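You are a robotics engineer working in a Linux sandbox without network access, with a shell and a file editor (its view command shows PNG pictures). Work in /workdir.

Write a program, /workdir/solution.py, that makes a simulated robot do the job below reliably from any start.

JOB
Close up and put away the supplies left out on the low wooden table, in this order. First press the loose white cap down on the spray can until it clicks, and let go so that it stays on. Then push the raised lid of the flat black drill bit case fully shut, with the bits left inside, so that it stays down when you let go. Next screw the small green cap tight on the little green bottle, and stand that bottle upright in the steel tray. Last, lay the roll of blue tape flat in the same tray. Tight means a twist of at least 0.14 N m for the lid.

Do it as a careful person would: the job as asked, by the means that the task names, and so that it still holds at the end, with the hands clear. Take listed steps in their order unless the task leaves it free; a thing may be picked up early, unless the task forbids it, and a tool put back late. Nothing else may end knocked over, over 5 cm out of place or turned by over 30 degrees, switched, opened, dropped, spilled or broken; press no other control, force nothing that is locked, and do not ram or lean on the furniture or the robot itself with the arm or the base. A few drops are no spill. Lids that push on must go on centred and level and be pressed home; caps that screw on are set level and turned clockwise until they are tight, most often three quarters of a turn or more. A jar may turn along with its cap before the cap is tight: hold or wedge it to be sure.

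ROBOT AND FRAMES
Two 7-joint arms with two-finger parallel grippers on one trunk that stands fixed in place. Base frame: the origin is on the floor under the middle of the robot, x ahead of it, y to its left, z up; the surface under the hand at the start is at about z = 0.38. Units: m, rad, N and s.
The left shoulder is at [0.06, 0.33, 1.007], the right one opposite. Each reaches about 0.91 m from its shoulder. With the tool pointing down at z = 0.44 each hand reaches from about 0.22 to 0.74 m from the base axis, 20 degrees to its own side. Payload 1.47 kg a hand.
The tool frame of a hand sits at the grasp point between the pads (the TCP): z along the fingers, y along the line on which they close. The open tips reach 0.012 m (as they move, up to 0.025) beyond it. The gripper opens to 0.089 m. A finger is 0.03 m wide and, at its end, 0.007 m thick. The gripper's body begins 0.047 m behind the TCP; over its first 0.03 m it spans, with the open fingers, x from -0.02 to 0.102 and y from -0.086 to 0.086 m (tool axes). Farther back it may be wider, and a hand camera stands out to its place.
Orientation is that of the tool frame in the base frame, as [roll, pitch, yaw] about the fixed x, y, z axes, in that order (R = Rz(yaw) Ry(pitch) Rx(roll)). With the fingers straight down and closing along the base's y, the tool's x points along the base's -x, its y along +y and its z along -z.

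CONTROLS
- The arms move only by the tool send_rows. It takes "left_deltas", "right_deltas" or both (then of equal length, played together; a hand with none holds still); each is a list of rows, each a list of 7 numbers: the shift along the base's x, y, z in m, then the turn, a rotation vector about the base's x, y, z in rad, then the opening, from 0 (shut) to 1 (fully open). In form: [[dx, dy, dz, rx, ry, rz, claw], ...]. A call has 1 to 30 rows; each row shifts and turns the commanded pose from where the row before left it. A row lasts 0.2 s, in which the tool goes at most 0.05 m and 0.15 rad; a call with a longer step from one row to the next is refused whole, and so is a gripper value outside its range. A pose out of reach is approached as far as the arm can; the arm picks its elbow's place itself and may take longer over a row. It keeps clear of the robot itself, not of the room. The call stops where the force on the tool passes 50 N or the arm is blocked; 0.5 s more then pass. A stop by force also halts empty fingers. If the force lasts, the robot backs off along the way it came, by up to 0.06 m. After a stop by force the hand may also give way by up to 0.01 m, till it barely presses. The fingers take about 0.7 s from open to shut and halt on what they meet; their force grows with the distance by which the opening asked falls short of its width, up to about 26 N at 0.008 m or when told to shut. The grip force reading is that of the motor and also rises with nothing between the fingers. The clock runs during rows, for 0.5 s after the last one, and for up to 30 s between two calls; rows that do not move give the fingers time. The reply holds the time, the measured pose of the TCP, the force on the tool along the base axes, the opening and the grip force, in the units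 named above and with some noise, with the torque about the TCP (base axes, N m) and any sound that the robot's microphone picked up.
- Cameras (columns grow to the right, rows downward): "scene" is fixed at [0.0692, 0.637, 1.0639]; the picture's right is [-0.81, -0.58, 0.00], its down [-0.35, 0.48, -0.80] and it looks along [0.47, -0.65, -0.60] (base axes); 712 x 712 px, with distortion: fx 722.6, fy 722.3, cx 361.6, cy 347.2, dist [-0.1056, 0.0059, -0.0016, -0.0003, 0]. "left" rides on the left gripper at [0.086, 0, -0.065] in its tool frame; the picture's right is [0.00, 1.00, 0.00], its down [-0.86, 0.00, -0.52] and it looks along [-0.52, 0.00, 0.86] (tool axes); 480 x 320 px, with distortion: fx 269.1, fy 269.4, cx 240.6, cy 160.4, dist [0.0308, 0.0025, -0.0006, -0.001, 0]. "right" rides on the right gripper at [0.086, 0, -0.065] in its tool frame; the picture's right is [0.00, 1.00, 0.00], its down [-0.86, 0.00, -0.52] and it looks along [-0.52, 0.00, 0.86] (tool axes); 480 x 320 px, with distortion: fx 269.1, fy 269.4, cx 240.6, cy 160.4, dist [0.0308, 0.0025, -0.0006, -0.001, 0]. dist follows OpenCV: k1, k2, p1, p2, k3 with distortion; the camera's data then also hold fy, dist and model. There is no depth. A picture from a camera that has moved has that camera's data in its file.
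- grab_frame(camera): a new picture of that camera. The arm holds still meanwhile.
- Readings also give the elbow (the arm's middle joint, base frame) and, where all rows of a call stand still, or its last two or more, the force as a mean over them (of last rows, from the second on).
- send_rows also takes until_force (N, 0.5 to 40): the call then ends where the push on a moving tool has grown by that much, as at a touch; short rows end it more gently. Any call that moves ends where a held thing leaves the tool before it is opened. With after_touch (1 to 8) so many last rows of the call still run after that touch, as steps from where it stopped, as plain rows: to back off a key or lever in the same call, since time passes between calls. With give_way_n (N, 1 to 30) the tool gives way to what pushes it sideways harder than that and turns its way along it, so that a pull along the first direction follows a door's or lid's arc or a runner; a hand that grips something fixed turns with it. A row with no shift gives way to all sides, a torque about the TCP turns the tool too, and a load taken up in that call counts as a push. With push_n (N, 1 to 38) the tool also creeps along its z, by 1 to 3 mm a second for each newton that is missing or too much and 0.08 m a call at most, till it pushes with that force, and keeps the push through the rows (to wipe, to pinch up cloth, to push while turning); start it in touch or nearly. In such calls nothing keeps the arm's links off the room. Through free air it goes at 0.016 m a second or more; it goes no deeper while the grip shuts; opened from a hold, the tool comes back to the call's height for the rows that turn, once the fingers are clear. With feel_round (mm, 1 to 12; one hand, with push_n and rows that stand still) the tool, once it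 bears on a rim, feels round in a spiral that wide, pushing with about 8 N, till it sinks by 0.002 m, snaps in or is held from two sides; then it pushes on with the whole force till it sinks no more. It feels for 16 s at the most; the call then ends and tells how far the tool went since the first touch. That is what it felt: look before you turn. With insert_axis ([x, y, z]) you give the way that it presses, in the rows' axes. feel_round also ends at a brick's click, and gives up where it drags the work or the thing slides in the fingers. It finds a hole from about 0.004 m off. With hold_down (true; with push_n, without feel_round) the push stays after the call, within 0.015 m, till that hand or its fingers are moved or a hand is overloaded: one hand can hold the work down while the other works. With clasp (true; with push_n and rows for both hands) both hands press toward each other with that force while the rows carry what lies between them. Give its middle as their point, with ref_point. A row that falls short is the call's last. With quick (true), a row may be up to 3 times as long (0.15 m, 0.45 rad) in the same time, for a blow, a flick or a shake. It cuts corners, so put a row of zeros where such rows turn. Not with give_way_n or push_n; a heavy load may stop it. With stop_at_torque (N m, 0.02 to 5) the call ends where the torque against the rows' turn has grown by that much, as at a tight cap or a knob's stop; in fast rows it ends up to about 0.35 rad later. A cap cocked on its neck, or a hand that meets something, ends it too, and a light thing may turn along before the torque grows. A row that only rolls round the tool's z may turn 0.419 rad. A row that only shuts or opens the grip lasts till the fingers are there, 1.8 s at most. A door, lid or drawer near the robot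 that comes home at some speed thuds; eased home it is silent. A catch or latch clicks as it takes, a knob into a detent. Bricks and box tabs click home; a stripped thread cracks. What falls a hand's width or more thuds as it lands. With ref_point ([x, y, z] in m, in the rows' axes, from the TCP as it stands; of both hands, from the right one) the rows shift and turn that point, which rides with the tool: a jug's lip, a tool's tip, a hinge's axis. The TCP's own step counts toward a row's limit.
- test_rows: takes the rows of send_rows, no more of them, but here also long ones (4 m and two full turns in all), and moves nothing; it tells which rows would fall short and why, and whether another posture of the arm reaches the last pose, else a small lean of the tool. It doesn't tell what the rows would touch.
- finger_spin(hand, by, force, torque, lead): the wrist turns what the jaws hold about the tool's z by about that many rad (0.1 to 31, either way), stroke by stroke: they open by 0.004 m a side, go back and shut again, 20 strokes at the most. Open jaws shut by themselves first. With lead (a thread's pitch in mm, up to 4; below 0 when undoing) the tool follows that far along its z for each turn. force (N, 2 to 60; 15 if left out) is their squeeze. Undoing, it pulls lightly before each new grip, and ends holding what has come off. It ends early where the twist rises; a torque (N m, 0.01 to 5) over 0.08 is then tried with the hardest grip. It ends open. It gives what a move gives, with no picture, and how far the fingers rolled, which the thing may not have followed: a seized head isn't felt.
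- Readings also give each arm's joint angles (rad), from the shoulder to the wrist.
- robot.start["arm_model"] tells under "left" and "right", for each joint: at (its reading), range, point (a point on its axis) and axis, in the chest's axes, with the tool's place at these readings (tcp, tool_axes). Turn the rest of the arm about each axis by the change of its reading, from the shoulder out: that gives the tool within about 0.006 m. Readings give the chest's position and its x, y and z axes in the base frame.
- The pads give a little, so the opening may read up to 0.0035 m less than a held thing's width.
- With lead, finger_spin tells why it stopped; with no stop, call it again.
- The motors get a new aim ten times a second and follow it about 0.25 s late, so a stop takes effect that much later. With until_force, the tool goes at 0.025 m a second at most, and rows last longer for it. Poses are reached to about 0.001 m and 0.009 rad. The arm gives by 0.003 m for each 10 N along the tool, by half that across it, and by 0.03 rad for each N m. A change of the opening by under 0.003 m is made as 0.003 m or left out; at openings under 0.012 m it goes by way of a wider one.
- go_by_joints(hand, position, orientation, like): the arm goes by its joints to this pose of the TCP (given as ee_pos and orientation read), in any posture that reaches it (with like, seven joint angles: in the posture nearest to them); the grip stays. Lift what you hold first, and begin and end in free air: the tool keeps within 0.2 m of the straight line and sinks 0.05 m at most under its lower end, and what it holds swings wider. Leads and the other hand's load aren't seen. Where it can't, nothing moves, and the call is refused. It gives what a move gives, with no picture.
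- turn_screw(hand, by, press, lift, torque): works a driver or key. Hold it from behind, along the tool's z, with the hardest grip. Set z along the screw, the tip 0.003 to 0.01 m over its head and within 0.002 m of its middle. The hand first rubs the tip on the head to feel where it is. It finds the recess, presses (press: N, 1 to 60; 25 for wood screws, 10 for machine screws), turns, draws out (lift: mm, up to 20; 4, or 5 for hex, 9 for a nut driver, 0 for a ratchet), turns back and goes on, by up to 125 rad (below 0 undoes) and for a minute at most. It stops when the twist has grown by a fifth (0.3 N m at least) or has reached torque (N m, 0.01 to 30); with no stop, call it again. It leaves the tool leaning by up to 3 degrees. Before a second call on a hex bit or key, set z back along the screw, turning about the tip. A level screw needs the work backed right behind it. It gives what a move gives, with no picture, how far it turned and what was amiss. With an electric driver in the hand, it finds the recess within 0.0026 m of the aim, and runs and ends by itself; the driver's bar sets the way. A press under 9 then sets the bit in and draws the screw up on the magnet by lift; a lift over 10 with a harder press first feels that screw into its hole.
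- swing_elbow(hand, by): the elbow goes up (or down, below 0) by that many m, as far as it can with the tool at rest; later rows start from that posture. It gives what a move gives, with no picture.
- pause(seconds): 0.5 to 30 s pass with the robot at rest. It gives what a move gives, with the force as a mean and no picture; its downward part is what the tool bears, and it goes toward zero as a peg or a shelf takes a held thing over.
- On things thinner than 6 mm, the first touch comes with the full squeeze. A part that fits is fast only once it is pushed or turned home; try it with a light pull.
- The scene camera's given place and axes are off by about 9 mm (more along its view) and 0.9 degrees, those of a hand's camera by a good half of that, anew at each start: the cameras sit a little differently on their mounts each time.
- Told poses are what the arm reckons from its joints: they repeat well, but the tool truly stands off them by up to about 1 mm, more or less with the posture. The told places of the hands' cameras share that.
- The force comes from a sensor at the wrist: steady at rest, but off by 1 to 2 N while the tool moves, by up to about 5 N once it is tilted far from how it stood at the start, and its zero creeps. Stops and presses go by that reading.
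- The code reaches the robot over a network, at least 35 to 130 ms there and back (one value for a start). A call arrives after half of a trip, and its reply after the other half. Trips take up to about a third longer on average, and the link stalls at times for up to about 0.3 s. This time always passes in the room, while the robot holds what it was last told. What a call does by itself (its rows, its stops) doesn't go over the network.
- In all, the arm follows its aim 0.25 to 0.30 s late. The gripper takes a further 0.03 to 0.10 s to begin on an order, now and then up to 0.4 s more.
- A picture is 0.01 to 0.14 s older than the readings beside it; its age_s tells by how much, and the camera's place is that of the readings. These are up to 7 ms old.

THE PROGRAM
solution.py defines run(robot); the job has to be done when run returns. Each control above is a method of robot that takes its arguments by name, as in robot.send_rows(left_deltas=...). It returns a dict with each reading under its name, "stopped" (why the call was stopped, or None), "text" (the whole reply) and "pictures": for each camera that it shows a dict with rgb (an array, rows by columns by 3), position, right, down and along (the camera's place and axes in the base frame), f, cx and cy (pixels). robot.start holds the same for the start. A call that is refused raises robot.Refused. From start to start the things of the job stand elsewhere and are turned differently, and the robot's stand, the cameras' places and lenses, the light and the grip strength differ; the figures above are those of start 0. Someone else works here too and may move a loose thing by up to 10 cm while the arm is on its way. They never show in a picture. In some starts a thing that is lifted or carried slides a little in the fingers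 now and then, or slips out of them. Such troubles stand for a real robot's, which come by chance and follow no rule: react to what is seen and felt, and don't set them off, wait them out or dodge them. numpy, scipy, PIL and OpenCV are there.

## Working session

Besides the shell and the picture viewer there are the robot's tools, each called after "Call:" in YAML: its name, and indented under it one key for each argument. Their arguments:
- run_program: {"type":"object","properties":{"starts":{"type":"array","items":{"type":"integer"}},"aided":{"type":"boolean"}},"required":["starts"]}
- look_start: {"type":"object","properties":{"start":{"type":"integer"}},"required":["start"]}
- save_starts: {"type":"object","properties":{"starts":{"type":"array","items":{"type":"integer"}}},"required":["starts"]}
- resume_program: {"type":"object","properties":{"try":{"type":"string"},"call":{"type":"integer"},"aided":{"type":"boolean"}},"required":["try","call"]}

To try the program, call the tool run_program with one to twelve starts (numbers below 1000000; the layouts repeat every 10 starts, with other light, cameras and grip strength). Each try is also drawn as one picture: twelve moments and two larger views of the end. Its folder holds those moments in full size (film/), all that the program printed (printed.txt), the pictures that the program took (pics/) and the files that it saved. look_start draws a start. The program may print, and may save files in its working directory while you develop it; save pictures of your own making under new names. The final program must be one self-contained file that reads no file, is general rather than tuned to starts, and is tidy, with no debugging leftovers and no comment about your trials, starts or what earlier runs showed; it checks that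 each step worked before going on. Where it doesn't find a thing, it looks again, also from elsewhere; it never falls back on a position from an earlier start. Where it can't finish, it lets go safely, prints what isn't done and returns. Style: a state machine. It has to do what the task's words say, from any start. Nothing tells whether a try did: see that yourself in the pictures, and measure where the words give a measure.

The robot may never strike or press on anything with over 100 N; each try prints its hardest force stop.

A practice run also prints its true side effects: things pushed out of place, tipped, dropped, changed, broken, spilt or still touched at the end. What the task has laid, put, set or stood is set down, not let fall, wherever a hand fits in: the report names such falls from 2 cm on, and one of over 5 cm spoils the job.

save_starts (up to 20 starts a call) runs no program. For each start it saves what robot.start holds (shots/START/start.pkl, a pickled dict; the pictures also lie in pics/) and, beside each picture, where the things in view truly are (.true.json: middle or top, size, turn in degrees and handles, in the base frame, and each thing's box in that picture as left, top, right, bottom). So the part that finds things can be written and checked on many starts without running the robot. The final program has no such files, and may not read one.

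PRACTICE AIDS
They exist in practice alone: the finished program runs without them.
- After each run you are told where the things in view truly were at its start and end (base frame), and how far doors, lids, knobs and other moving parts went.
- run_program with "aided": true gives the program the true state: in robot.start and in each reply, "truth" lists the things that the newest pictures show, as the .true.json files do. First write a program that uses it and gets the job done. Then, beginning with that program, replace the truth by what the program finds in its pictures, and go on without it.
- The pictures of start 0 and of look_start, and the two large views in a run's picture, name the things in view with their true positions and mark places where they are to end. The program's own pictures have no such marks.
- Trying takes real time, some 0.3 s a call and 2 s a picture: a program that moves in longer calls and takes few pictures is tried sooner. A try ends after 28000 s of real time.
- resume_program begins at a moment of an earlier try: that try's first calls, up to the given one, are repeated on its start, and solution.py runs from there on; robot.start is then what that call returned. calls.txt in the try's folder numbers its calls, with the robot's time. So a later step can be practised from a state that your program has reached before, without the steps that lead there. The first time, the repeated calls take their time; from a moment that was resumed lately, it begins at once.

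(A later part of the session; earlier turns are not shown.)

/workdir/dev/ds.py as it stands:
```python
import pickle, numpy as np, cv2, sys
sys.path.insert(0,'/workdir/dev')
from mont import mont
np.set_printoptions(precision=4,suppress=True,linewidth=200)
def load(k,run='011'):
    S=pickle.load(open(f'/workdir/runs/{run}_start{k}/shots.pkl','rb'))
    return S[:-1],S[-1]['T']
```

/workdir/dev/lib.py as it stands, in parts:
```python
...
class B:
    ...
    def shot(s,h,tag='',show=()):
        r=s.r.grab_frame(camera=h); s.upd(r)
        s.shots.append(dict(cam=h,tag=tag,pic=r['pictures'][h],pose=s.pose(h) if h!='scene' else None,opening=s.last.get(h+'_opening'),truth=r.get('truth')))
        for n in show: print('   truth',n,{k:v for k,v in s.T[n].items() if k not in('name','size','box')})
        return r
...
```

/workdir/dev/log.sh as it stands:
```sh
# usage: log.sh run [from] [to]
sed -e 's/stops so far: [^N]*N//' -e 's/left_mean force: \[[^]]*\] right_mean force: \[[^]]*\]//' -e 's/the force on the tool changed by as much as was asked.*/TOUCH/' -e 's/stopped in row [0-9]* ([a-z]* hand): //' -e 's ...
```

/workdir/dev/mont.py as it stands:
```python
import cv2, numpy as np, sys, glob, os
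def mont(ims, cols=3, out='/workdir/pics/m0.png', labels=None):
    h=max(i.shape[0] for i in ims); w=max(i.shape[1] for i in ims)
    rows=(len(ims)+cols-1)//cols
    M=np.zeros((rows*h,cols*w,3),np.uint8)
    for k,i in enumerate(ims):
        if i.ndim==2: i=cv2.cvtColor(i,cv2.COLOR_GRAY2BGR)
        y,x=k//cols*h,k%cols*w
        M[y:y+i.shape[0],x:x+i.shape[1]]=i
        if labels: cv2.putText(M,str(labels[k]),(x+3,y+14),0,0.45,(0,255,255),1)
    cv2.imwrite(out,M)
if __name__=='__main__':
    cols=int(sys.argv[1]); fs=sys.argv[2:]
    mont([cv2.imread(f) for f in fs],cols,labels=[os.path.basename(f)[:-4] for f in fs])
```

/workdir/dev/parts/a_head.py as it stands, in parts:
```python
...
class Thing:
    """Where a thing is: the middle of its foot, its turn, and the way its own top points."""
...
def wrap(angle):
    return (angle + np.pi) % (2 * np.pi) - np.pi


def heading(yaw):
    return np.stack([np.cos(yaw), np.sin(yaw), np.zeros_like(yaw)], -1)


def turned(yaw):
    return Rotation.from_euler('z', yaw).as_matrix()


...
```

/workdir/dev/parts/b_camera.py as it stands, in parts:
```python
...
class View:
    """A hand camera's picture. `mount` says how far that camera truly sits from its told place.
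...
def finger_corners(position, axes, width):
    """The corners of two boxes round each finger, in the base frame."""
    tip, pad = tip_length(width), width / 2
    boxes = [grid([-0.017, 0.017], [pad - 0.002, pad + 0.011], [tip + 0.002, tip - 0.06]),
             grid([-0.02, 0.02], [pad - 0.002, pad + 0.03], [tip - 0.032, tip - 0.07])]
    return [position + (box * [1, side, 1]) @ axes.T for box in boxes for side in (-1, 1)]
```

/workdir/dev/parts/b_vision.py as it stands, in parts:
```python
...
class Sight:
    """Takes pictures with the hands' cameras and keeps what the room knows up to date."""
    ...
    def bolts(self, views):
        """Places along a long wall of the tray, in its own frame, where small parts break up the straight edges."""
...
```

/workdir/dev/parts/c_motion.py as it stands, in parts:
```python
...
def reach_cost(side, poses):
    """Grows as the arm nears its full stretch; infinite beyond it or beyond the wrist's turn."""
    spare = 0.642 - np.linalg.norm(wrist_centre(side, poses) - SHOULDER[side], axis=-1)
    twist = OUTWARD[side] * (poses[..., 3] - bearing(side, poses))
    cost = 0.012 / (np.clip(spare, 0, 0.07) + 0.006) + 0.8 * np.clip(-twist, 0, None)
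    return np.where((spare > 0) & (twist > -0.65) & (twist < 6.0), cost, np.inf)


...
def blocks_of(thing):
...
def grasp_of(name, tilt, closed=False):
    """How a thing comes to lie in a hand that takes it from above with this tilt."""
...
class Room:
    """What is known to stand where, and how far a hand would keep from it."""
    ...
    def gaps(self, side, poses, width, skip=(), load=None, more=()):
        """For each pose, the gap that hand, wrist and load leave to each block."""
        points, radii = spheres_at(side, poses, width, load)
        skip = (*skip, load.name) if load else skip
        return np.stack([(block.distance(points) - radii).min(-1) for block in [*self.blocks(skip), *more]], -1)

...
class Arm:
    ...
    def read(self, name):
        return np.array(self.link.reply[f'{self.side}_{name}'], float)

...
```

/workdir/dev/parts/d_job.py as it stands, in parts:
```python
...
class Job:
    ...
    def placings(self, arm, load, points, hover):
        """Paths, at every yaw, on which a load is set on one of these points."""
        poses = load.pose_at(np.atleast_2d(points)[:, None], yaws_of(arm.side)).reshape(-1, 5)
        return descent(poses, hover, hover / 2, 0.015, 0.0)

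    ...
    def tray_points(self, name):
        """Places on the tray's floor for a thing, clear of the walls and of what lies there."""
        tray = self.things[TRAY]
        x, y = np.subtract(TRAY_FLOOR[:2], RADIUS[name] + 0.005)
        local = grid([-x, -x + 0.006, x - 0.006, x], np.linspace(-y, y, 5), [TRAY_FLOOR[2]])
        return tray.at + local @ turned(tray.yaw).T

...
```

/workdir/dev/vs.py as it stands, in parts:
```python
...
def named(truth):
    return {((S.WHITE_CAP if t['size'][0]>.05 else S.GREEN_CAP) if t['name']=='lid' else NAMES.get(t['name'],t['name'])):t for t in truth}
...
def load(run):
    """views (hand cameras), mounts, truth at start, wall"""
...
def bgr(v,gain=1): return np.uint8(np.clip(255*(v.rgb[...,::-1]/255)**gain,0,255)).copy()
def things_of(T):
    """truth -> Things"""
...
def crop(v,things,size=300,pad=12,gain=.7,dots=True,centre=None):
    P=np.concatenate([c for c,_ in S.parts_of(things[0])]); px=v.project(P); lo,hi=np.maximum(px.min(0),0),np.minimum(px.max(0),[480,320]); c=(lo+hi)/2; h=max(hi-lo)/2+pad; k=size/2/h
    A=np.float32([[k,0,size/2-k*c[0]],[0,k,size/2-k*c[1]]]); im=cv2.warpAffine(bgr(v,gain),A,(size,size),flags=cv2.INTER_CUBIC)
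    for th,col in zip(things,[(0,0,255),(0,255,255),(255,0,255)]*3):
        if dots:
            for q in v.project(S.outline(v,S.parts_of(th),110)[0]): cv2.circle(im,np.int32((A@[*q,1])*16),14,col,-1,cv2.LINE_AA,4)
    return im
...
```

```bash
cd /workdir/dev; sh log.sh 036_start73 290 345 2>&1 | cut -c1-200 | head -70; echo; sh log.sh 036_start70 345 375 2>&1 | cut -c1-200 | head -40; grep -n "setback" ../runs/036_start77/log.txt
```

```text
290 grasp right 0.0 cost 22.55 yaws -0.15 0.0 (np.float64(0.03),array([ 0.6, 1.1, 0. , 2.1,-0.4, 0. ,-2.1]))
291 grasp right 0.15 cost 22.85 yaws -0.15 0.0 (np.float64(0.01),array([ 0.9, 1.1,-0.2, 2.1,-0.5,-0.2,-1.8]))
292 grasp right 0.3 cost 23.15 yaws -0.15 0.0 (np.float64(0.0),array([ 1.3, 1.2,-0.5, 2.1,-0.6,-0.4,-1.4]))
293 grasp right 0.45 cost 23.48 yaws -0.15 0.0 (np.float64(0.0),array([ 1.6, 1.4,-0.8, 2.1,-0.7,-0.5,-1. ]))
294 grasp right 0.6 cost 23.85 yaws -0.3 -1.05 (np.float64(0.15),array([ 1.2, 1.2,-0.2, 1.8,-0.6, 0.6,-0.5]))
295 l 298.5 [0.3905,0.4203,0.7802] yaw 0.81 tilt 0.01 F [0.3,0.2,0.7] Tz -0.01 o 0.0888 q [-0.6,-0.0,0.4,2.7,0.0,0.4,-2.6]
296 try right cost 22.55 [ 0.4381  0.1084  0.513  -0.15    0.    ]
297 r 301.2 [0.4376,0.1078,0.6398] yaw -0.16 tilt 0.01 F [-0.1,-0.3,-0.3] Tz 0.0 o 0.0888 q [0.7,0.9,0.1,1.7,-0.2,0.5,-2.0]
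298 r 302.4 [0.4376,0.1075,0.583] yaw -0.16 tilt 0.01 F [-0.3,0.2,-0.4] Tz 0.0 o 0.0888 q [0.7,1.1,0.1,1.6,-0.3,0.5,-1.9]
299 look 35
300 SEE bottle reach 0.012 [0.4388 0.1093 0.38  ]  closed [0.54 0.46 1.  ] err [-0.2 -0.7]
301 r 304.8 [0.4386,0.1084,0.5484] yaw -0.16 tilt 0.01 F [-0.3,-0.1,-0.4] Tz 0.0 o 0.052 q [0.7,1.2,0.1,1.5,-0.3,0.4,-1.9]
302 look 36
303 SEE bottle reach 0.008 [0.4388 0.109  0.38  ]  closed [0.64 0.39 1.  ] err [-0.2 -1. ]
304 r 307.2 [0.4379,0.1082,0.513] yaw -0.16 tilt 0.01 F [0.0,0.0,-0.1] Tz 0.0 o 0.052 q [0.7,1.3,0.1,1.5,-0.3,0.4,-1.9]
305 look 37
306 SEE bottle reach 0.008 [0.4392 0.1094 0.38  ]  closed [0.67 0.49 1.  ] err [ 0.2 -0.6]
307 r 308.3 [0.4391,0.1085,0.5131] yaw -0.16 tilt 0.01 F [0.0,0.0,-0.3] Tz 0.0 o 0.052 q [0.7,1.3,0.1,1.5,-0.3,0.4,-1.9]
308 r 309.5 [0.4389,0.1084,0.5129] yaw -0.16 tilt 0.01 F [-0.1,0.1,-0.2] Tz -0.01 o 0.0271 q [0.7,1.3,0.1,1.5,-0.3,0.4,-1.9]
309 look 38
310 HELD bottle 0.56 [ 1.4 -0.7  0. ] lean -0.01 true [-0.1  0.4  0. ] tilt 1
311 r 310.9 [0.4382,0.1083,0.5375] yaw -0.16 tilt 0.01 F [0.1,-0.3,-0.7] Tz -0.01 o 0.0271 q [0.7,1.2,0.1,1.5,-0.3,0.4,-1.9]
312 look 39
313 HELD bottle 0.64 [-2.1  0.5  2.7] lean -0.01 true [-1.6  1.1  0.4] tilt 1
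314 try right cost 22.29 [ 0.3973 -0.0454  0.5142  0.      0.    ]
315 r 313.9 [0.4389,0.1086,0.5676] yaw -0.16 tilt 0.01 F [-0.2,0.2,-0.7] Tz -0.01 o 0.0271 q [0.7,1.1,0.1,1.6,-0.3,0.4,-2.0]
316 r 315.9 [0.3966,-0.0459,0.5679] yaw -0.01 tilt 0.01 F [0.0,0.1,-0.7] Tz 0.0 o 0.0271 q [0.6,0.9,0.0,2.2,-0.4,0.1,-2.1]
317 r 316.7 [0.3965,-0.0457,0.554] yaw -0.01 tilt 0.01 F [-0.1,0.0,-0.4] Tz -0.02 o 0.0271 q [0.6,0.9,0.0,2.1,-0.4,0.1,-2.1]
318 look 40
319 truth green cap [0.396,-0.046,0.545] tilt 1
320 HELD bottle 0.65 [-0.2 -0.1 -0.7] lean -0.01 true [-0.1  0.6 -2.8] tilt 1
321 SEE tray reach 0.012 [ 0.4174 -0.0851  0.38  ] yaw 1.86  [0.63] err [ 0.4 -1.1]
322 r 317.8 [0.3968,-0.0457,0.5443] yaw -0.01 tilt 0.01 F [0.0,0.2,-0.5] Tz -0.02 o 0.0271 q [0.6,1.0,0.0,2.1,-0.4,0.1,-2.1]
323 look 41
324 HELD bottle 0.65 [-0.2  0.1  0.2] lean -0.01 true [ 0.5  0.7 -1.4] tilt 1
325 SEE tray reach 0.008 [ 0.4172 -0.0849  0.38  ] yaw 1.86  [0.6] err [ 0.2 -0.9]
326 r 320.3 [0.3969,-0.0454,0.5167] yaw -0.01 tilt 0.01 F [0.1,-0.4,0.6] Tz -0.01 o 0.0271 q [0.6,1.1,0.0,2.0,-0.5,0.0,-2.0] TOUCH
327 lowered True height 2.0
328 r 321.7 [0.3973,-0.0464,0.5167] yaw -0.01 tilt 0.01 F [0.0,0.0,-0.5] Tz -0.01 o 0.0888 q [0.6,1.1,0.0,2.0,-0.5,0.0,-2.1]
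329 r 322.9 [0.3968,-0.0467,0.5865] yaw -0.01 tilt 0.01 F [-0.2,-0.1,-0.5] Tz -0.01 o 0.0888 q [0.6,0.8,0.1,2.2,-0.5,0.1,-2.1]
330 r 323.7 [0.3965,-0.0464,0.5862] yaw -0.01 tilt 0.01 F [-0.1,0.1,-0.4] Tz -0.01 o 0.0888 q [0.6,0.8,0.1,2.2,-0.5,0.1,-2.1]
331 look 42
332 SEE tray reach 0.012 [ 0.4177 -0.0849  0.38  ] yaw 1.86  [0.63] err [ 0.7 -0.9]
333 SEE bottle reach 0.012 [ 0.3965 -0.045   0.384 ]  closed [0.59 0.45 1.  ] err [ 0.5 -1. ]
334 stow tape
335 setback: no clear way to the tape
336 recover
337 l 326.9 [0.3906,0.4198,0.7801] yaw 0.81 tilt 0.00 F [0.3,0.0,0.7] Tz -0.01 o 0.0888 q [-0.6,-0.0,0.4,2.7,0.0,0.4,-2.6]
338 r 327.8 [0.3965,-0.0464,0.5862] yaw -0.01 tilt 0.01 F [-0.2,0.1,-0.2] Tz -0.02 o 0.0888 q [0.6,0.8,0.1,2.2,-0.5,0.1,-2.1]
339 l 328.6 [0.3906,0.4198,0.7801] yaw 0.81 tilt 0.00 F [0.3,0.0,0.7] Tz -0.01 o 0.0888 q [-0.6,-0.0,0.4,2.7,0.0,0.4,-2.6]
340 r 329.8 [0.3965,-0.0459,0.6396] yaw -0.01 tilt 0.01 F [0.1,0.1,-0.5] Tz -0.01 o 0.0888 q [0.5,0.7,0.1,2.3,-0.5,0.2,-2.1]
341 r 331.8 [0.3886,-0.2211,0.7795] yaw -0.23 tilt 0.01 F [-0.3,0.3,-0.5] Tz -0.01 o 0.0888 q [-0.1,-0.0,0.4,2.7,0.0,0.4,-2.6]
342 r 332.6 [0.3888,-0.2209,0.7793] yaw -0.23 tilt 0.01 F [-0.2,-0.3,-0.5] Tz -0.03 o 0.0888 q [-0.1,-0.0,0.4,2.7,0.0,0.4,-2.6]
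343 survey
344 l 333.8 [0.4207,0.3193,0.7602] yaw 0.52 tilt 0.00 F [0.6,0.4,0.3] Tz -0.01 o 0.0888 q [-0.5,0.1,0.5,2.6,-0.1,0.4,-2.5]
345 take up [-0.48   0.115  0.485  2.646 -0.14   0.4   -2.489] [-0.5278  0.2051  0.5     2.4926 -0.0061  0.6453 -2.6436]

345 stow tape
346 grasp left 0.0 cost 15.75 yaws 1.65 2.25 (np.float64(0.02),array([ 0.9, 1.4, 0. , 1.8, 0.4,-0. ,-0.3]))
347 grasp left 0.15 cost 14.99 yaws 1.65 2.25 (np.float64(0.0),array([ 1. , 1.4,-0.1, 1.7, 0.3, 0.2,-0.3]))
348 grasp left 0.3 cost 17.00 yaws 4.35 2.25 (np.float64(0.0),array([ 1. , 1.4,-0.1, 1.5, 0.2, 0.5,-0.2]))
349 grasp left 0.45 cost 18.68 yaws 4.05 2.25 (np.float64(0.0),array([ 1. , 1.5,-0.1, 1.3, 0.2, 0.8,-0.1]))
350 grasp left 0.6 cost 27.28 yaws 4.2 2.4 (np.float64(0.0),array([ 0.9, 1.7,-0.1, 1. , 0.2, 1.1,-0. ]))
351 grasp right 0.0 cost 16.71 yaws -1.8 -0.9 (np.float64(0.01),array([ 0.9, 1.4, 0. , 1.8, 0.1,-0. ,-1.5]))
352 grasp right 0.15 cost 16.16 yaws -4.5 -4.05 (np.float64(0.06),array([0.9,1.4,0.1,1.7,1.1,0.1,0.6]))
353 grasp right 0.3 cost 18.15 yaws -4.65 -4.05 (np.float64(0.1),array([0.6,1.4,0.2,1.7,1.1,0.1,0.5]))
354 grasp right 0.45 cost 20.31 yaws 0.0 -4.05 (np.float64(0.0),array([ 0.9, 1.4,-0.2, 1.6, 1.6, 0.6, 0.2]))
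355 grasp right 0.6 cost 29.01 yaws -0.15 -3.9 None
356 try left cost 14.99 [0.409  0.1348 0.4054 1.65   0.15  ]
357 try left cost 15.17 [0.4067 0.1366 0.4054 0.15   0.15  ]
358 try left cost 15.22 [0.4089 0.139  0.4054 4.65   0.15  ]
359 try left cost 15.25 [0.4098 0.1387 0.4054 4.2    0.15  ]
360 try left cost 15.29 [0.4109 0.1372 0.4054 3.3    0.15  ]
361 try left cost 15.32 [0.4105 0.1381 0.4054 3.75   0.15  ]
362 try left cost 15.49 [0.408  0.1388 0.4054 5.1    0.15  ]
363 try left cost 15.50 [ 0.4068  0.1375  0.4054 -0.3     0.15  ]
364 try left cost 15.55 [0.4108 0.1363 0.4054 2.85   0.15  ]
365 try left cost 15.61 [0.4099 0.1351 0.4054 2.1    0.15  ]
366 setback: no clear way to the tape
367 recover
368 l 374.1 [0.2681,0.0059,0.5866] yaw 0.75 tilt 0.01 F [0.3,0.0,0.3] Tz 0.0 o 0.0888 q [1.0,0.8,-0.0,2.4,-0.3,-0.0,-1.1]
369 r 374.9 [0.3888,-0.3215,0.7794] yaw -0.53 tilt 0.01 F [0.1,-0.2,0.0] Tz 0.0 o 0.0888 q [0.2,-0.1,-0.1,2.7,-0.0,0.5,-2.6]
370 l 377.1 [0.2675,0.0067,0.7002] yaw 0.75 tilt 0.01 F [0.6,0.3,0.1] Tz 0.0 o 0.0888 q [0.8,0.4,0.2,2.5,-0.3,0.2,-1.2]
371 l 379.7 [0.3908,0.3208,0.7803] yaw 0.52 tilt 0.01 F [0.5,0.0,0.4] Tz -0.01 o 0.0888 q [0.0,-0.1,0.0,2.8,0.0,0.4,-2.6]
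372 l 380.5 [0.3905,0.3201,0.7801] yaw 0.52 tilt 0.01 F [0.4,0.1,0.3] Tz -0.01 o 0.0888 q [0.0,-0.1,0.0,2.8,-0.0,0.4,-2.6]
373 r 381.4 [0.3887,-0.3216,0.7794] yaw -0.53 tilt 0.01 F [0.0,-0.2,0.2] Tz 0.0 o 0.0888 q [0.2,-0.1,-0.1,2.7,-0.0,0.5,-2.6]
374 survey
375 l 383.4 [0.4209,0.2126,0.7599] yaw 0.23 tilt 0.00 F [0.3,0.0,0.4] Tz 0.0 o 0.0888 q [0.2,0.1,0.2,2.6,-0.1,0.4,-2.5]
364:  setback: the tape slipped from the fingers
```

```bash
cd /workdir/dev; cat > v23.py <<'E'
from vs import *
run=sys.argv[1]; V,M,T,wall=load(run); ks=[int(x) for x in sys.argv[2:]]
mont([cv2.resize(bgr(V[k],.7),None,fx=1.3,fy=1.3) for k in ks],3,labels=[str(k) for k in ks])
for n,t in V[ks[-1]].shot['known'].items(): print(n,t['at'],'%.2f'%t['yaw'])
for t in V[ks[0]].shot['truth']: print(t['name'],t.get('centre'),t.get('size'),t.get('yaw'))
E
python3 v23.py 036_start73 5 6 42 2>&1 | head -40; grep -n "bolts" ../runs/036_start73/log.txt ../runs/0*_start?3/log.txt | head -20; grep -n "try right cost\|try left cost" ../runs/027_start63/log.txt ../runs/027_start53/log.txt| tail -24 | cut -c1-150
```

```text
tray [ 0.4172 -0.0849  0.38  ] 1.86
spray can [ 0.3362 -0.2504  0.38  ] 0.00
drill bit case [0.5114 0.1102 0.38  ] 0.00
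tape [0.4307 0.2196 0.38  ] 0.00
bottle [ 0.3963 -0.0454  0.384 ] 0.00
spray can [0.337, -0.251, 0.469] [0.066, 0.066, 0.179] 43.0
drill bit case lid [0.545, 0.11, 0.428] None None
empty oil bottle [0.709, 0.258, 0.444] [0.044, 0.044, 0.128] 143.0
bolt dish None [0.142, 0.092] -74.0
insulating tape [0.43, 0.22, 0.389] [0.062, 0.062, 0.019] -90.0
lid [0.28, -0.07, 0.406] [0.066, 0.066, 0.051] -90.0
parts tray [0.417, -0.084, 0.392] [0.16, 0.11, 0.025] -74.0
lid [0.57, 0.35, 0.388] [0.028, 0.028, 0.016] -90.0
box bolt [0.459, -0.082, 0.39] [0.014, 0.014, 0.022] -109.0
../runs/036_start73/log.txt:56:    bolts [17.1971  2.625 ] [0.5962 0.1949]
../runs/024_start33/log.txt:46:    bolts [17.9165  2.5279] [0.6174 0.2593]
../runs/026_start43/log.txt:43:    bolts [18.4271  2.0278] [0.6738 0.1953]
../runs/026_start53/log.txt:43:    bolts [15.5366  0.5697] [0.6448 0.0457]
../runs/027_start53/log.txt:52:    bolts [14.5699  0.5487] [0.6071 0.0834]
../runs/027_start63/log.txt:57:    bolts [16.9038  1.6565] [0.6465 0.0985]
../runs/036_start73/log.txt:56:    bolts [17.1971  2.625 ] [0.5962 0.1949]
../runs/027_start53/log.txt:20:    try left cost 0.48 [ 0.55    0.12    0.74    3.1951 -0.1   ]
../runs/027_start53/log.txt:26:    try right cost 1.11 [ 0.29   -0.36    0.74   -0.4797 -0.2   ]
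../runs/027_start53/log.txt:29:    try right cost 0.55 [ 0.39   -0.08    0.74   -1.2517 -0.3   ]
../runs/027_start53/log.txt:32:    try right cost 1.22 [ 0.45   -0.12    0.74   -3.1061 -0.1   ]
../runs/027_start53/log.txt:59:    try right cost 1.05 [ 0.2799 -0.0692  0.418   0.15    0.    ]
../runs/027_start53/log.txt:60:    try right cost 1.25 [ 0.2799 -0.0692  0.418  -0.3     0.    ]
../runs/027_start53/log.txt:61:    try right cost 1.30 [ 0.2799 -0.0692  0.418   0.6     0.    ]
../runs/027_start53/log.txt:62:    try right cost 1.33 [ 0.2799 -0.0692  0.418  -2.85    0.15  ]
../runs/027_start53/log.txt:82:    try right cost 0.31 [ 0.3367 -0.2494  0.5686 -2.85    0.15  ]
../runs/027_start53/log.txt:103:    try left cost 0.39 [ 0.5085  0.1104  0.4298 -0.      0.    ]
../runs/027_start53/log.txt:131:    try left cost 1.29 [ 0.7069  0.2586  0.5194 -0.      0.15  ]
../runs/027_start53/log.txt:150:    try left cost 0.79 [ 0.4388  0.1098  0.518  -0.      0.15  ]
../runs/027_start53/log.txt:185:    try left cost 0.42 [0.5702 0.3504 0.4085 0.6    0.    ]
../runs/027_start53/log.txt:212:    try left cost 0.00 [0.4392 0.1095 0.5265 3.2255 0.    ]
../runs/027_start53/log.txt:297:    try right cost 17.11 [ 0.4383  0.1081  0.5185 -0.15    0.    ]
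../runs/027_start53/log.txt:315:    try right cost 16.85 [ 0.3952 -0.0447  0.5213  0.      0.    ]
../runs/027_start53/log.txt:339:    try right cost 20.82 [0.426  0.2158 0.4079 0.9    0.45  ]
../runs/027_start53/log.txt:358:    try right cost 15.78 [ 0.4278 -0.1225  0.4113 -4.8     0.45  ]
../runs/027_start53/log.txt:397:    try left cost 0.28 [ 0.55    0.12    0.74   -0.2549 -0.05  ]
../runs/027_start53/log.txt:400:    try left cost 0.65 [ 0.45  0.08  0.74  1.33 -0.3 ]
../runs/027_start53/log.txt:403:    try left cost 0.48 [ 0.55    0.12    0.74    3.1951 -0.1   ]
../runs/027_start53/log.txt:409:    try right cost 1.13 [ 0.29   -0.36    0.74   -0.4797 -0.2   ]
../runs/027_start53/log.txt:412:    try right cost 0.55 [ 0.39   -0.08    0.74   -1.2517 -0.3   ]
../runs/027_start53/log.txt:415:    try right cost 1.28 [ 0.45   -0.12    0.74   -3.1061 -0.1   ]
```

View /workdir/pics/m0.png

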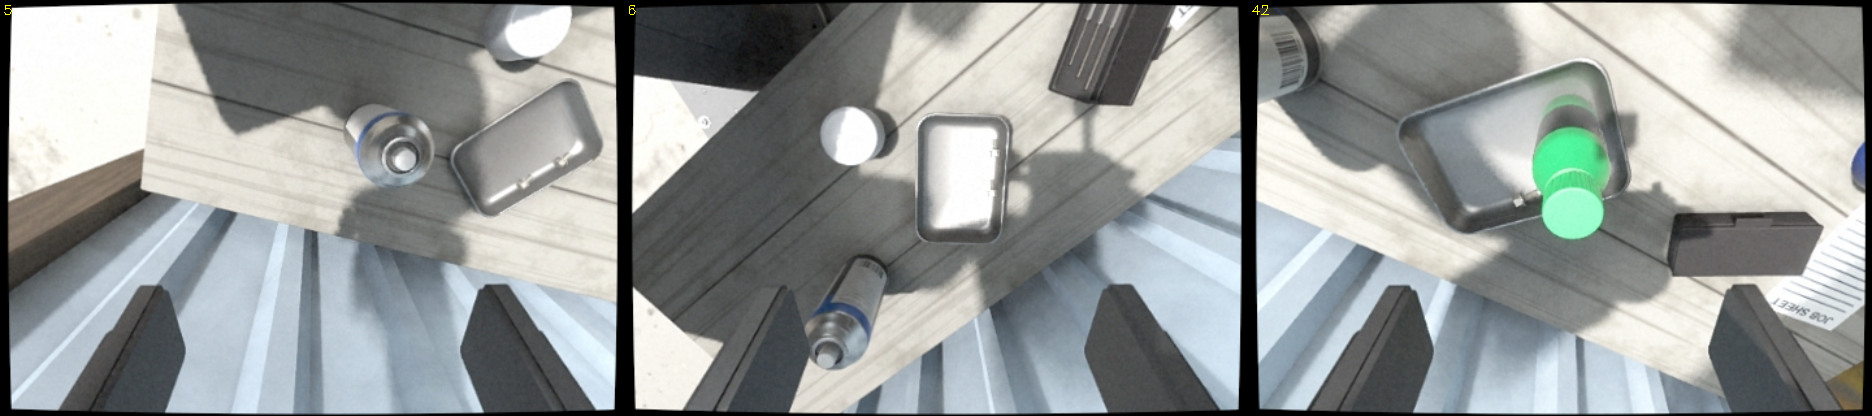

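```bash
cd /workdir/dev; cat mk.sh; cat > t20.py <<'E'
import sys,types,pickle,numpy as np,itertools
src=''.join(open('/workdir/dev/parts/'+f).read() for f in('a_head.py','b_camera.py','b_shapes.py','b_vision.py','c_motion.py','d_job.py','z_dev.py'))
S=types.ModuleType('S'); sys.modules['S']=S; exec(compile(src,'/tmp/x.py','exec'),S.__dict__)
def shots(run):
    f=open(f'/workdir/runs/{run}/shots.seq','rb'); out=[]
    while f.peek(1): out.append(pickle.load(f))
    return out
sh=shots(sys.argv[1]); k=int(sys.argv[2])
room=S.Room(); room.things.update({n:S.Thing(**t) for n,t in sh[k]['known'].items()})
room.wall=(-0.579,0.604+(np.array([.545,.11])-[0.538,0.06])@S.heading(np.array(-.579))[:2])
V=[]
for s in sh[:8]:
    V.append(S.View(s['pic'],sh[k]['mount'] if s['cam']==sh[k]['cam'] else [x for x in sh[8:] if x['cam']==s['cam']][0]['mount'],S.finger_corners(np.array(s['pose'][0]),s['pose'][1],.0888)))
sight=S.Sight(None,room); room.bolts=sight.bolts(V); print(np.array(room.bolts))
J=S.Job.__new__(S.Job); J.room=room; J.things=room.things
names=['beam','wall']+[n for n,t in room.things.items() if n!=S.TAPE for b in S.blocks_of(t)]+['bolt']*len(room.bolts)
pts=J.tray_points(S.TAPE); tray=room.things[S.TRAY]
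for side in('left','right'):
  arm=types.SimpleNamespace(side=side)
  for tilt in S.TILTS:
    load=S.grasp_of(S.TAPE,tilt); paths=J.placings(arm,load,pts,.04)
    G=room.gaps(side,paths,load.release,(),load).min(-2); ok=np.isfinite(S.reach_cost(side,paths).max(-1))
    m=np.where(ok,G.min(1),-1)
    for i in np.argsort(-m)[:2]:
        p=pts[i//(len(paths)//len(pts))]
        print(side,tilt,'gap %.1f'%(1000*m[i]),((p-tray.at)@S.turned(tray.yaw))[:2],'rel yaw %.2f'%S.wrap(paths[i,0,3]-tray.yaw),[(n,round(1000*g,1)) for n,g in zip(names,G[i].tolist()) if g<.012])
E
python3 t20.py 036_start73 42 2>&1 | cut -c1-220 | head -40
```

```text
# mock summary
OMP_NUM_THREADS=1 python3 mock.py $1 $2 2>&1 | sed -E 's/ [0-9]+\.[0-9]+(r[0-9]+)?//g; s/setback \(note\) swing dev//' | cut -c1-130 | head -60
    bolts [17.4816  2.7867] [0.6033 0.1952]
[[-0.038 -0.042  0.   ]
 [-0.018 -0.042  0.   ]
 [-0.008 -0.042  0.   ]
 [ 0.002 -0.042  0.   ]
 [ 0.032 -0.042  0.   ]
 [ 0.042 -0.042  0.   ]
 [ 0.052 -0.042  0.   ]]
left 0.0 gap 2.0 [-0.029  0.005] rel yaw -0.81 [('tray', 2.8), ('spray can', 4.6), ('bottle', 6.2), ('bottle', 8.0), ('bolt', 2.0), ('bolt', 6.3), ('bolt', 10.5)]
left 0.0 gap 1.7 [-0.029  0.005] rel yaw 2.34 [('tray', 2.7), ('bottle', 6.5), ('bottle', 8.2), ('bolt', 1.7), ('bolt', 6.3), ('bolt', 10.4)]
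left 0.15 gap -0.2 [-0.035  0.005] rel yaw 2.49 [('tray', 0.2), ('bottle', 4.8), ('bottle', 2.3), ('bolt', -0.2), ('bolt', 8.0)]
left 0.15 gap -0.4 [-0.029  0.005] rel yaw 0.99 [('tray', -0.4), ('bolt', 6.4), ('bolt', 6.5), ('bolt', 1.8), ('bolt', 2.4)]
left 0.3 gap -2.1 [-0.029  0.005] rel yaw -1.26 [('tray', -2.1), ('spray can', 9.9), ('bottle', -0.7), ('bottle', 7.3), ('bolt', 5.9), ('bolt', 6.5), ('bolt', 9.9)]
left 0.3 gap -2.1 [-0.029  0.01 ] rel yaw -1.26 [('tray', -2.1), ('spray can', 9.5), ('bottle', 4.0), ('bottle', 12.0), ('bolt', 10.8), ('bolt', 11.4)]
left 0.45 gap -1.7 [-0.029  0.01 ] rel yaw -1.41 [('tray', -1.7), ('bottle', 1.9), ('bottle', 9.9), ('bolt', 11.9), ('bolt', 11.2)]
left 0.45 gap -2.3 [-0.029  0.01 ] rel yaw -1.26 [('tray', -2.3), ('spray can', 6.8), ('bottle', 7.7), ('bolt', 10.8), ('bolt', 11.4)]
left 0.6 gap -1.1 [-0.029  0.01 ] rel yaw -1.56 [('tray', -0.1), ('bottle', -1.1), ('bottle', 6.9), ('bolt', 11.7)]
left 0.6 gap -1.7 [-0.029  0.   ] rel yaw -1.41 [('tray', -1.7), ('spray can', 6.9), ('bottle', -0.1), ('bottle', 7.9), ('bolt', 1.9), ('bolt', 1.8), ('bolt', 6.5), ('bolt', 10.3)]
right 0.0 gap 2.5 [-0.029  0.005] rel yaw -0.83 [('tray', 2.5), ('spray can', 4.5), ('bottle', 5.7), ('bottle', 7.7), ('bolt', 2.6), ('bolt', 6.3), ('bolt', 10.7)]
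right 0.0 gap 2.3 [-0.029  0.005] rel yaw 2.32 [('tray', 2.7), ('bottle', 6.0), ('bottle', 7.9), ('bolt', 2.3), ('bolt', 6.3), ('bolt', 10.6)]
right 0.15 gap -0.2 [-0.029  0.005] rel yaw 0.97 [('tray', -0.2), ('bolt', 6.3), ('bolt', 5.8), ('bolt', 1.4), ('bolt', 2.2)]
right 0.15 gap -0.2 [-0.029  0.01 ] rel yaw 0.97 [('tray', -0.2), ('bottle', 11.0), ('bolt', 11.0), ('bolt', 9.7), ('bolt', 6.0), ('bolt', 6.7)]
right 0.3 gap -0.7 [-0.029  0.005] rel yaw 0.97 [('tray', -0.7), ('bolt', 6.3), ('bolt', 5.0), ('bolt', 0.7), ('bolt', 1.8)]
right 0.3 gap -0.7 [-0.029  0.01 ] rel yaw 0.97 [('tray', -0.7), ('bottle', 11.2), ('bolt', 11.0), ('bolt', 8.9), ('bolt', 5.3), ('bolt', 6.3)]
right 0.45 gap -0.6 [-0.035 -0.   ] rel yaw -0.53 [('tray', 1.1), ('spray can', 1.4), ('bolt', -0.6), ('bolt', 3.9), ('bolt', 8.0)]
right 0.45 gap -1.0 [-0.029  0.01 ] rel yaw 0.97 [('wall', 8.2), ('tray', -1.0), ('bottle', 11.6), ('bolt', 11.0), ('bolt', 8.3), ('bolt', 4.8), ('bolt', 5.9)]
right 0.6 gap -0.0 [-0.029  0.   ] rel yaw 1.57 [('wall', 7.2), ('tray', -0.0), ('bottle', 5.5), ('bolt', 2.6), ('bolt', 3.8), ('bolt', 5.1), ('bolt', 10.6)]
right 0.6 gap -0.0 [-0.029  0.005] rel yaw 1.57 [('wall', 10.4), ('tray', -0.0), ('bottle', 0.6), ('bottle', 8.6), ('bolt', 7.0), ('bolt', 8.0), ('bolt', 9.8)]
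```

```bash
cd /workdir/dev; cat mock.py; cat parts/b_truth.py | head -60
```

```text
"""kinematic mock for planner tests"""
import numpy as np, pickle, sys, io, contextlib, copy, time, importlib.util, os
from scipy.spatial.transform import Rotation as Rot
sys.path.insert(0,'/workdir/dev')
src=''.join(open('/workdir/dev/parts/'+f).read() for f in('a_head.py','b_truth.py','c_motion.py','d_job.py','z_dev.py')).replace("pickle.dump(self.shots, open('shots.pkl', 'wb'))","pass")
open('/tmp/mocksol.py','w').write(src) if __name__=='__main__' else None
sys.path.insert(0,'/tmp'); import mocksol as S
from ds import load
A=-0.579; n=np.array([np.cos(A),np.sin(A)]); t=np.array([-n[1],n[0]])
LAY=[load(k) for k in range(10)]
LAY=[(T,{s['cam']:s['pose'] for s in Sh if s['tag']=='start'}) for Sh,T in LAY]
SIZE={'spray can':(.033,.179),'wcap':(.033,.051),'empty oil bottle':(.022,.128),'gcap':(.014,.016),'insulating tape':(.031,.019)}
class Refused(Exception): pass
def layout(seed):
    rng=np.random.default_rng(seed); T,poses=copy.deepcopy(LAY[seed%10])
    if seed<10: return T,poses
    piv=np.array(T['drill bit case lid']['pivot'][:2]); wall=0.614+(piv-[0.538,0.06])@n
    def put(nm,s,d): T[nm]['centre'][:2]=list(n*(wall-d)+t*(piv@t+s))
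    def ok():
        r=S.Room(); sg=S.Sight.__new__(S.Sight); sg.room=r; sg.T={}; sg.first=False; sg.note(list(T.values())); sg.survey([])
        for nm in (S.CAN,S.WHITE_CAP,S.BOTTLE,S.GREEN_CAP,S.TAPE):
            p=r.things[nm].at
            if r.free_radius(p[None],[nm])[0]<S.RADIUS[nm]+0.015: return False
            if not(0.055<wall-p[:2]@n<0.40 and (p[:2]-piv)@t<0.23): return False
        tr=r.things[S.TRAY]; pts=tr.at+S.grid([-.08,-.04,0,.04,.08],[-.055,0,.055],[0])@S.turned(tr.yaw).T
        return r.free_radius(pts,[S.TRAY]).min()>-0.012 and min(b.distance(pts+[0,0,.01]).min() for b in S.blocks_of(r.things[S.CASE]))>0.01 and 0.1<wall-tr.at[:2]@n<0.40
    T0=copy.deepcopy(T)
    while True:
        T.update(copy.deepcopy(T0))
        if seed%20<10:
            put('spray can',rng.uniform(-.43,-.03),rng.uniform(.06,.21)); put('empty oil bottle',rng.uniform(.03,.23),rng.uniform(.06,.17))
            put('insulating tape',rng.uniform(-.08,.06),rng.uniform(.29,.39)); put('parts tray',rng.uniform(-.23,-.1),rng.uniform(.19,.39)); T['parts tray']['yaw']=rng.uniform(-180,180)
        else:
            nm=rng.choice(list(SIZE)+['parts tray']); a=rng.uniform(0,6.28); T[nm]['centre'][:2]=list(np.array(T[nm]['centre'][:2])+rng.uniform(.04,.1)*np.array([np.cos(a),np.sin(a)]))
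        with contextlib.redirect_stdout(io.StringIO()):
            if ok(): return T,poses
class Mock:
    Refused=Refused
    def __init__(s,seed):
        s.T,poses=layout(seed); s.cmd={h:[np.array(poses[h][0]),poses[h][1]] for h in('left','right')}; s.open={h:.0888 for h in s.cmd}; s.held={h:None for h in s.cmd}; s.t=0; s.calls=0
        s.model=pickle.load(open(f'/workdir/shots/{seed%10}/start.pkl','rb'))['arm_model']; s.chain={h:S.Chain(h,s.model[h],[0,0,1.007]) for h in s.cmd}; s.q={h:s.chain[h].rest.copy() for h in s.cmd}; s.cmd={h:[s.chain[h].tcp,np.diag([-1,1,-1.])] for h in s.cmd}
        s.cap0=LAY[seed%10][0]['gcap']['centre']; s.scoot=(9,0); s.armgap=9
        s.thread=0; s.twist=0; s.F={h:0 for h in s.cmd}; s.pen={h:0 for h in s.cmd}; s.snapped=False
        s.start=s.reply(); s.start['truth']=s.truth(); s.start['pictures']={}; s.start['arm_model']=s.model; s.start['chest position']=[0,0,1.007]
    def truth(s): return copy.deepcopy(list(s.T.values()))
    def reply(s,text='',stopped=None):
        r=dict(text=text,stopped=stopped,time=round(s.t,1))
        for h,(p,R) in s.cmd.items():
            r.update({h+'_ee_pos':(p+[0,0,s.pen[h]]).round(4).tolist(),h+'_orientation':Rot.from_matrix(R).as_euler('xyz').round(3).tolist(),h+'_contact_force':[0,0,s.pen[h]*1700],h+'_torque':[0,0,s.twist],h+'_opening':s.open[h],h+'_joint angles':s.q[h].round(3).tolist()})
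        return r
    def grab_frame(s,camera): return dict(pictures={camera:None},truth=s.truth())
    def go_by_joints(s,hand,position,orientation,like):
        c=s.chain[hand]; dev=max(np.linalg.norm(c.forward(q)[0]-position) for q in np.linspace(s.q[hand],like,9))
        if dev>0.06: print('  setback (note) swing dev %.3f'%dev)
        s.q[hand]=np.array(like); s.cmd[hand]=[np.array(position),Rot.from_euler('xyz',orientation).as_matrix()]; s.t+=2; return s.reply()
    def test_rows(s,**k): return dict(text='ok')
    def foot(s,nm): return np.array([*s.T[nm]['centre'][:2],s.T[nm]['foot_top_z'][0]])
    def setfoot(s,nm,f):
        H=SIZE[nm][1]; s.T[nm]['centre']=[f[0],f[1],f[2]+H/2]; s.T[nm]['foot_top_z']=[f[2],f[2]+H]
    def support(s,nm,f):
        if nm=='wcap' and S.apart(f,s.foot('spray can'))<.01: return .527
        if nm=='gcap' and S.apart(f,s.foot('empty oil bottle'))<.01: return .498
        return .384 if S.apart(f,s.T['parts tray']['centre'])<.06 else .38
    def send_rows(s,until_force=None,stop_at_torque=None,push_n=None,feel_round=None,**k):
        (key,rows),=k.items(); h=key[:-7]; s.calls+=1; s.t+=.5; text=''
        for r in rows:
            assert np.linalg.norm(r[:3])<=.05 and np.linalg.norm(r[3:6])<=.15 and 0<=r[6]<=1,r
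            s.t+=.2; p,R=s.cmd[h]; p=p+r[:3]; R=Rot.from_rotvec(r[3:6]).as_matrix()@R; s.cmd[h]=[p,R]; w=r[6]*.0888
            c=s.chain[h]
            for fr in (.25,.33,.5,1,1):
                x,Q,P,A=c.forward(s.q[h]); e=np.append(p-x,.3*Rot.from_matrix(R@Q.T).as_rotvec())*fr; J=np.hstack([np.cross(A,x-P),.3*A])
                s.q[h]=s.q[h]+J@np.linalg.solve(J.T@J+1e-4*np.eye(6),e)
            if h=='left':
                cap=s.cap0; L=c.links(s.q[h]); g=S.Block(np.array([cap[0]-.22,cap[1]+.31+.3,.41]),(.13,.3,.41)).distance(L).min()-.052
                if g<s.scoot[0]: s.scoot=(g,s.t)
            if s.held['right'] and s.held['right'][0]=='empty oil bottle' and h=='left':
                s.armgap=min(s.armgap,S.link_gap(c.links(s.q[h]),s.chain['right'].links(s.q['right'])))
            if c.margins(s.q[h]).min()<0: print('  LIMIT setback',h,s.q[h]); s.q[h]=np.clip(s.q[h],*c.limits)
            if s.held[h] and w>s.open[h]: s.held[h]=None; s.twist=0
            if not s.held[h]:
                s.open[h]=w
                if w==0:
                    for nm,(rad,H) in SIZE.items():
                        f=s.foot(nm); tip=p+.018*R[:,2]
                        if S.apart(tip,f)<.012 and f[2]<tip[2]<f[2]+H:
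                            s.held[h]=(nm,(f-p)@R); s.open[h]=.022 if nm=='empty oil bottle' and tip[2]-f[2]>.1 else 2*rad
                            if nm=='empty oil bottle' and tip[2]-f[2]>.1 and s.thread>0: s.open[h]=.028
                            if nm=='empty oil bottle' or nm=='gcap' and s.thread>0 and s.held['right']: 
                                if s.thread>0 and h=='left' and s.held['right']: continue
                            if nm=='gcap' and s.thread>0 and (h=='right' or not s.held['right']): s.held[h]=('empty oil bottle',(s.foot('empty oil bottle')-p)@R)
                    if s.held['right'] and h=='left' and S.apart(p,s.foot('gcap'))<.005 and s.foot('gcap')[2]>.49: s.held[h]=('gcap',(s.foot('gcap')-p)@R); s.open[h]=.028
            pen=0
            if s.held[h]:
                nm,off=s.held[h]; f=p+R@off; z=s.support(nm,f); pen=max(0,z-f[2]); f[2]+=pen
                if nm=='gcap' and z>.49 and f[2]<.5 and r[5]<-.02:
                    s.thread-=r[5]; s.twist=max(0,(s.thread-4.1)*.4); pen=0
                    if stop_at_torque and s.twist>stop_at_torque: return s.reply('stopped','torque')
                if nm=='empty oil bottle' and s.thread>0: s.setfoot('gcap',f+[0,0,.116])
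                s.setfoot(nm,f)
                if nm=='wcap' and z>.5 and pen>.007 and not s.snapped: s.snapped=True; text='heard: snap'
            elif w==0 and S.apart(p,s.T['drill bit case']['centre'])<.065:
                low=p[2]+.0243*R[2,2]-.015*abs(R[2,0]); pen=max(0,.4055-low)
                if pen: s.T['drill bit case lid']['now']=0
            s.pen[h]=pen
            if pen and until_force: s.cmd[h][0]=p+[0,0,pen]; s.pen[h]=0; return s.reply('stopped',"row's line")
        return s.reply(text)
def one(seed):
    o=io.StringIO(); t0=time.process_time()
    with contextlib.redirect_stdout(o):
        m=Mock(seed)
        try: S.run(m)
        except BaseException:
            import traceback; print(traceback.format_exc())
    txt=o.getvalue(); open(f'/tmp/mock{seed}.txt','w').write(txt)
    L=txt.split('\n'); costs=[l.split('cost')[1].split()[0]+('r'+l.split()[-1] if 'rank' in l else '') for l in L if ' cost ' in l]
    return f"{seed} {'DONE' if 'job is done' in txt else 'FAIL'} t={m.t:.0f} scoot={1000*m.scoot[0]:.0f}@{m.scoot[1]:.0f} arms={1000*m.armgap:.0f} calls={m.calls} cpu={time.process_time()-t0:.0f} {' '.join(costs)} "+' | '.join(l.strip() for l in L if 'setback' in l)[:200]+(txt[-500:] if 'Traceback' in txt else '')
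if __name__=='__main__':
    from multiprocessing import Pool
    with Pool(2) as p:
        for r in p.imap(one,range(int(sys.argv[1]),int(sys.argv[2]))): print(r,flush=True)


import pickle
class Sight:
    """truth stand-in"""
    NAMES = {'spray can': CAN, 'empty oil bottle': BOTTLE, 'insulating tape': TAPE, 'parts tray': TRAY, 'drill bit case': CASE}
    def __init__(self, robot, room):
        self.robot, self.room, self.T, self.shots = robot, room, {}, []
        for c, p in robot.start['pictures'].items(): self.shots.append(dict(cam=c, pic=p, truth=robot.start['truth'], tag='start', pose=None if c=='scene' else (np.array(robot.start[c+'_ee_pos']), Rotation.from_euler('xyz', robot.start[c+'_orientation']).as_matrix()), opening=robot.start.get(c+'_opening')))
        self.note(robot.start['truth']); self.first = True
    def note(self, truth):
        seen = {}
        for t in truth:
            n = t['name']
            n = (WHITE_CAP if t['size'][0] > 0.05 else GREEN_CAP) if n == 'lid' else self.NAMES.get(n, n)
            if n in RADIUS and n in self.T and (apart(t['centre'], self.T[n]['centre']) > 0.004 or abs(t['tilt'] - self.T[n]['tilt']) > 1): print('    truth', n, t['centre'], 'tilt', t['tilt'])
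            self.T[n] = seen[n] = t
        return seen
    def look(self, arm, resting=False):
        r = self.robot.grab_frame(camera=arm.side)
        self.shots.append(dict(cam=arm.side, pic=r['pictures'][arm.side], truth=r['truth'], pose=(arm.pose[:3], arm.axes), opening=float(arm.read('opening')), load=arm.load and arm.load.name, tag=''))
        pickle.dump(self.shots, open('shots.pkl', 'wb'))
        view = self.note(r['truth'])
        if arm.load: self.inspect_load(arm, view)
        return view
    def confirm(self, name, view, within=0.006):
        was = self.room.things[name]
        return self.find(name, [view]) and apart(was.at, self.room.things[name].at) < 0.006
    def find(self, name, views, anywhere=False):
        if not any(name in v for v in views): print('    unseen', name); return False
        self.put(name); return True
    def put(self, name):
        t = self.T[name]; th = Thing(name, np.array([*t['centre'][:2], max(t['foot_top_z'][0], TABLE)]))
        if name == TRAY:
            th.yaw = np.radians(t['yaw']); self.room.bolts = [np.array([-0.04, 0.041, 0]), np.array([0.009, 0.041, 0])]
        if name == CASE:
            th.yaw = np.radians(t['yaw'] + 90); th.lid = np.radians(self.T['drill bit case lid']['now']); th.closed = th.lid < 0.03
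        for a, b in ((CAN, WHITE_CAP), (BOTTLE, GREEN_CAP)):
            on = apart(self.T[a]['centre'], self.T[b]['centre']) < 0.012 and abs(self.T[b]['foot_top_z'][0] - self.T[a]['foot_top_z'][0] - CAP_SEAT[a]) < 0.006
            if name == a: th.closed = on
            if name == b and on: self.room.things.pop(name, None); return
        if t.get('tilt', 0) > 8: print('    FALLEN', name, t); raise SystemExit
        self.room.things[name] = th
    def survey(self, views):
        for n in (CAN, WHITE_CAP, CASE, BOTTLE, GREEN_CAP, TAPE, TRAY): self.put(n)
        if self.first:
            self.first = False
            self.room.footprints = [t.at for t in self.room.things.values()]
    def find_wall(self, views):
        if self.first:
            A = -0.579; self.room.wall = (A, 0.614 + (np.array(self.T['drill bit case lid']['pivot'][:2]) - [0.538, 0.06]) @ heading(A)[:2] - 0.01)
    def inspect_load(self, arm, view):
        t = view.get(arm.load.name)
        if t:
            foot = (np.array(t['centre']) - UP * t['size'][2] / 2 - arm.pose[:3]) @ arm.axes
            print('    in hand', arm.load.name, 'change', foot - arm.load.foot, 'tilt', t['tilt'])
            if np.abs(foot - arm.load.foot).max() > 0.0015: arm.load.foot = foot
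```

```bash
cd /workdir/dev; cat > wd.py <<'E'
from vs import *
def seqs(prefix=('025','026','027','036'),name=None):
    """per run: list of views with truth things"""
    out=[]
    for run in sorted(os.path.basename(d) for p in prefix for d in glob.glob(f'/workdir/runs/{p}_start*')):
        sh=shots(run); C={}; seq=[]
        for k,s in enumerate(sh):
            C.update(named(s['truth'] or []))
            if name not in s['known'] and s['load']!=name:
                if seq: break
                continue
            if s['pose'][0][2]>.7 and not s['load']: continue
            seq.append(dict(s,k=k,T=dict(C),run=run))
        out.append(seq)
    return out
def view(s):
    v=S.View(s['pic'],s['mount'].copy(),S.finger_corners(np.array(s['pose'][0]),s['pose'][1],s['opening']),s['held'] and S.Thing(**s['held']))
    v.shot=s; v.things=things_of(s['T']); v.T=s['T']; v.known={n:S.Thing(**t) for n,t in s['known'].items()}; return v
def white():
    if not os.path.exists('/tmp/white2.pkl'): pickle.dump(seqs(name=S.WHITE_CAP),open('/tmp/white2.pkl','wb'))
    return pickle.load(open('/tmp/white2.pkl','rb'))
E
cat > v24.py <<'E'
from wd import *
D=white(); ims=[];L=[]
for seq in D[20:44:2]:
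    for s in (seq[0],seq[2]):
        v=view(s); ims.append(crop(v,[v.things[S.WHITE_CAP]],size=310,gain=.9)); L.append(s['run'][-2:])
mont(ims,6,labels=L)
E
python3 v24.py 2>&1 | head
```

```text
(no output)
```

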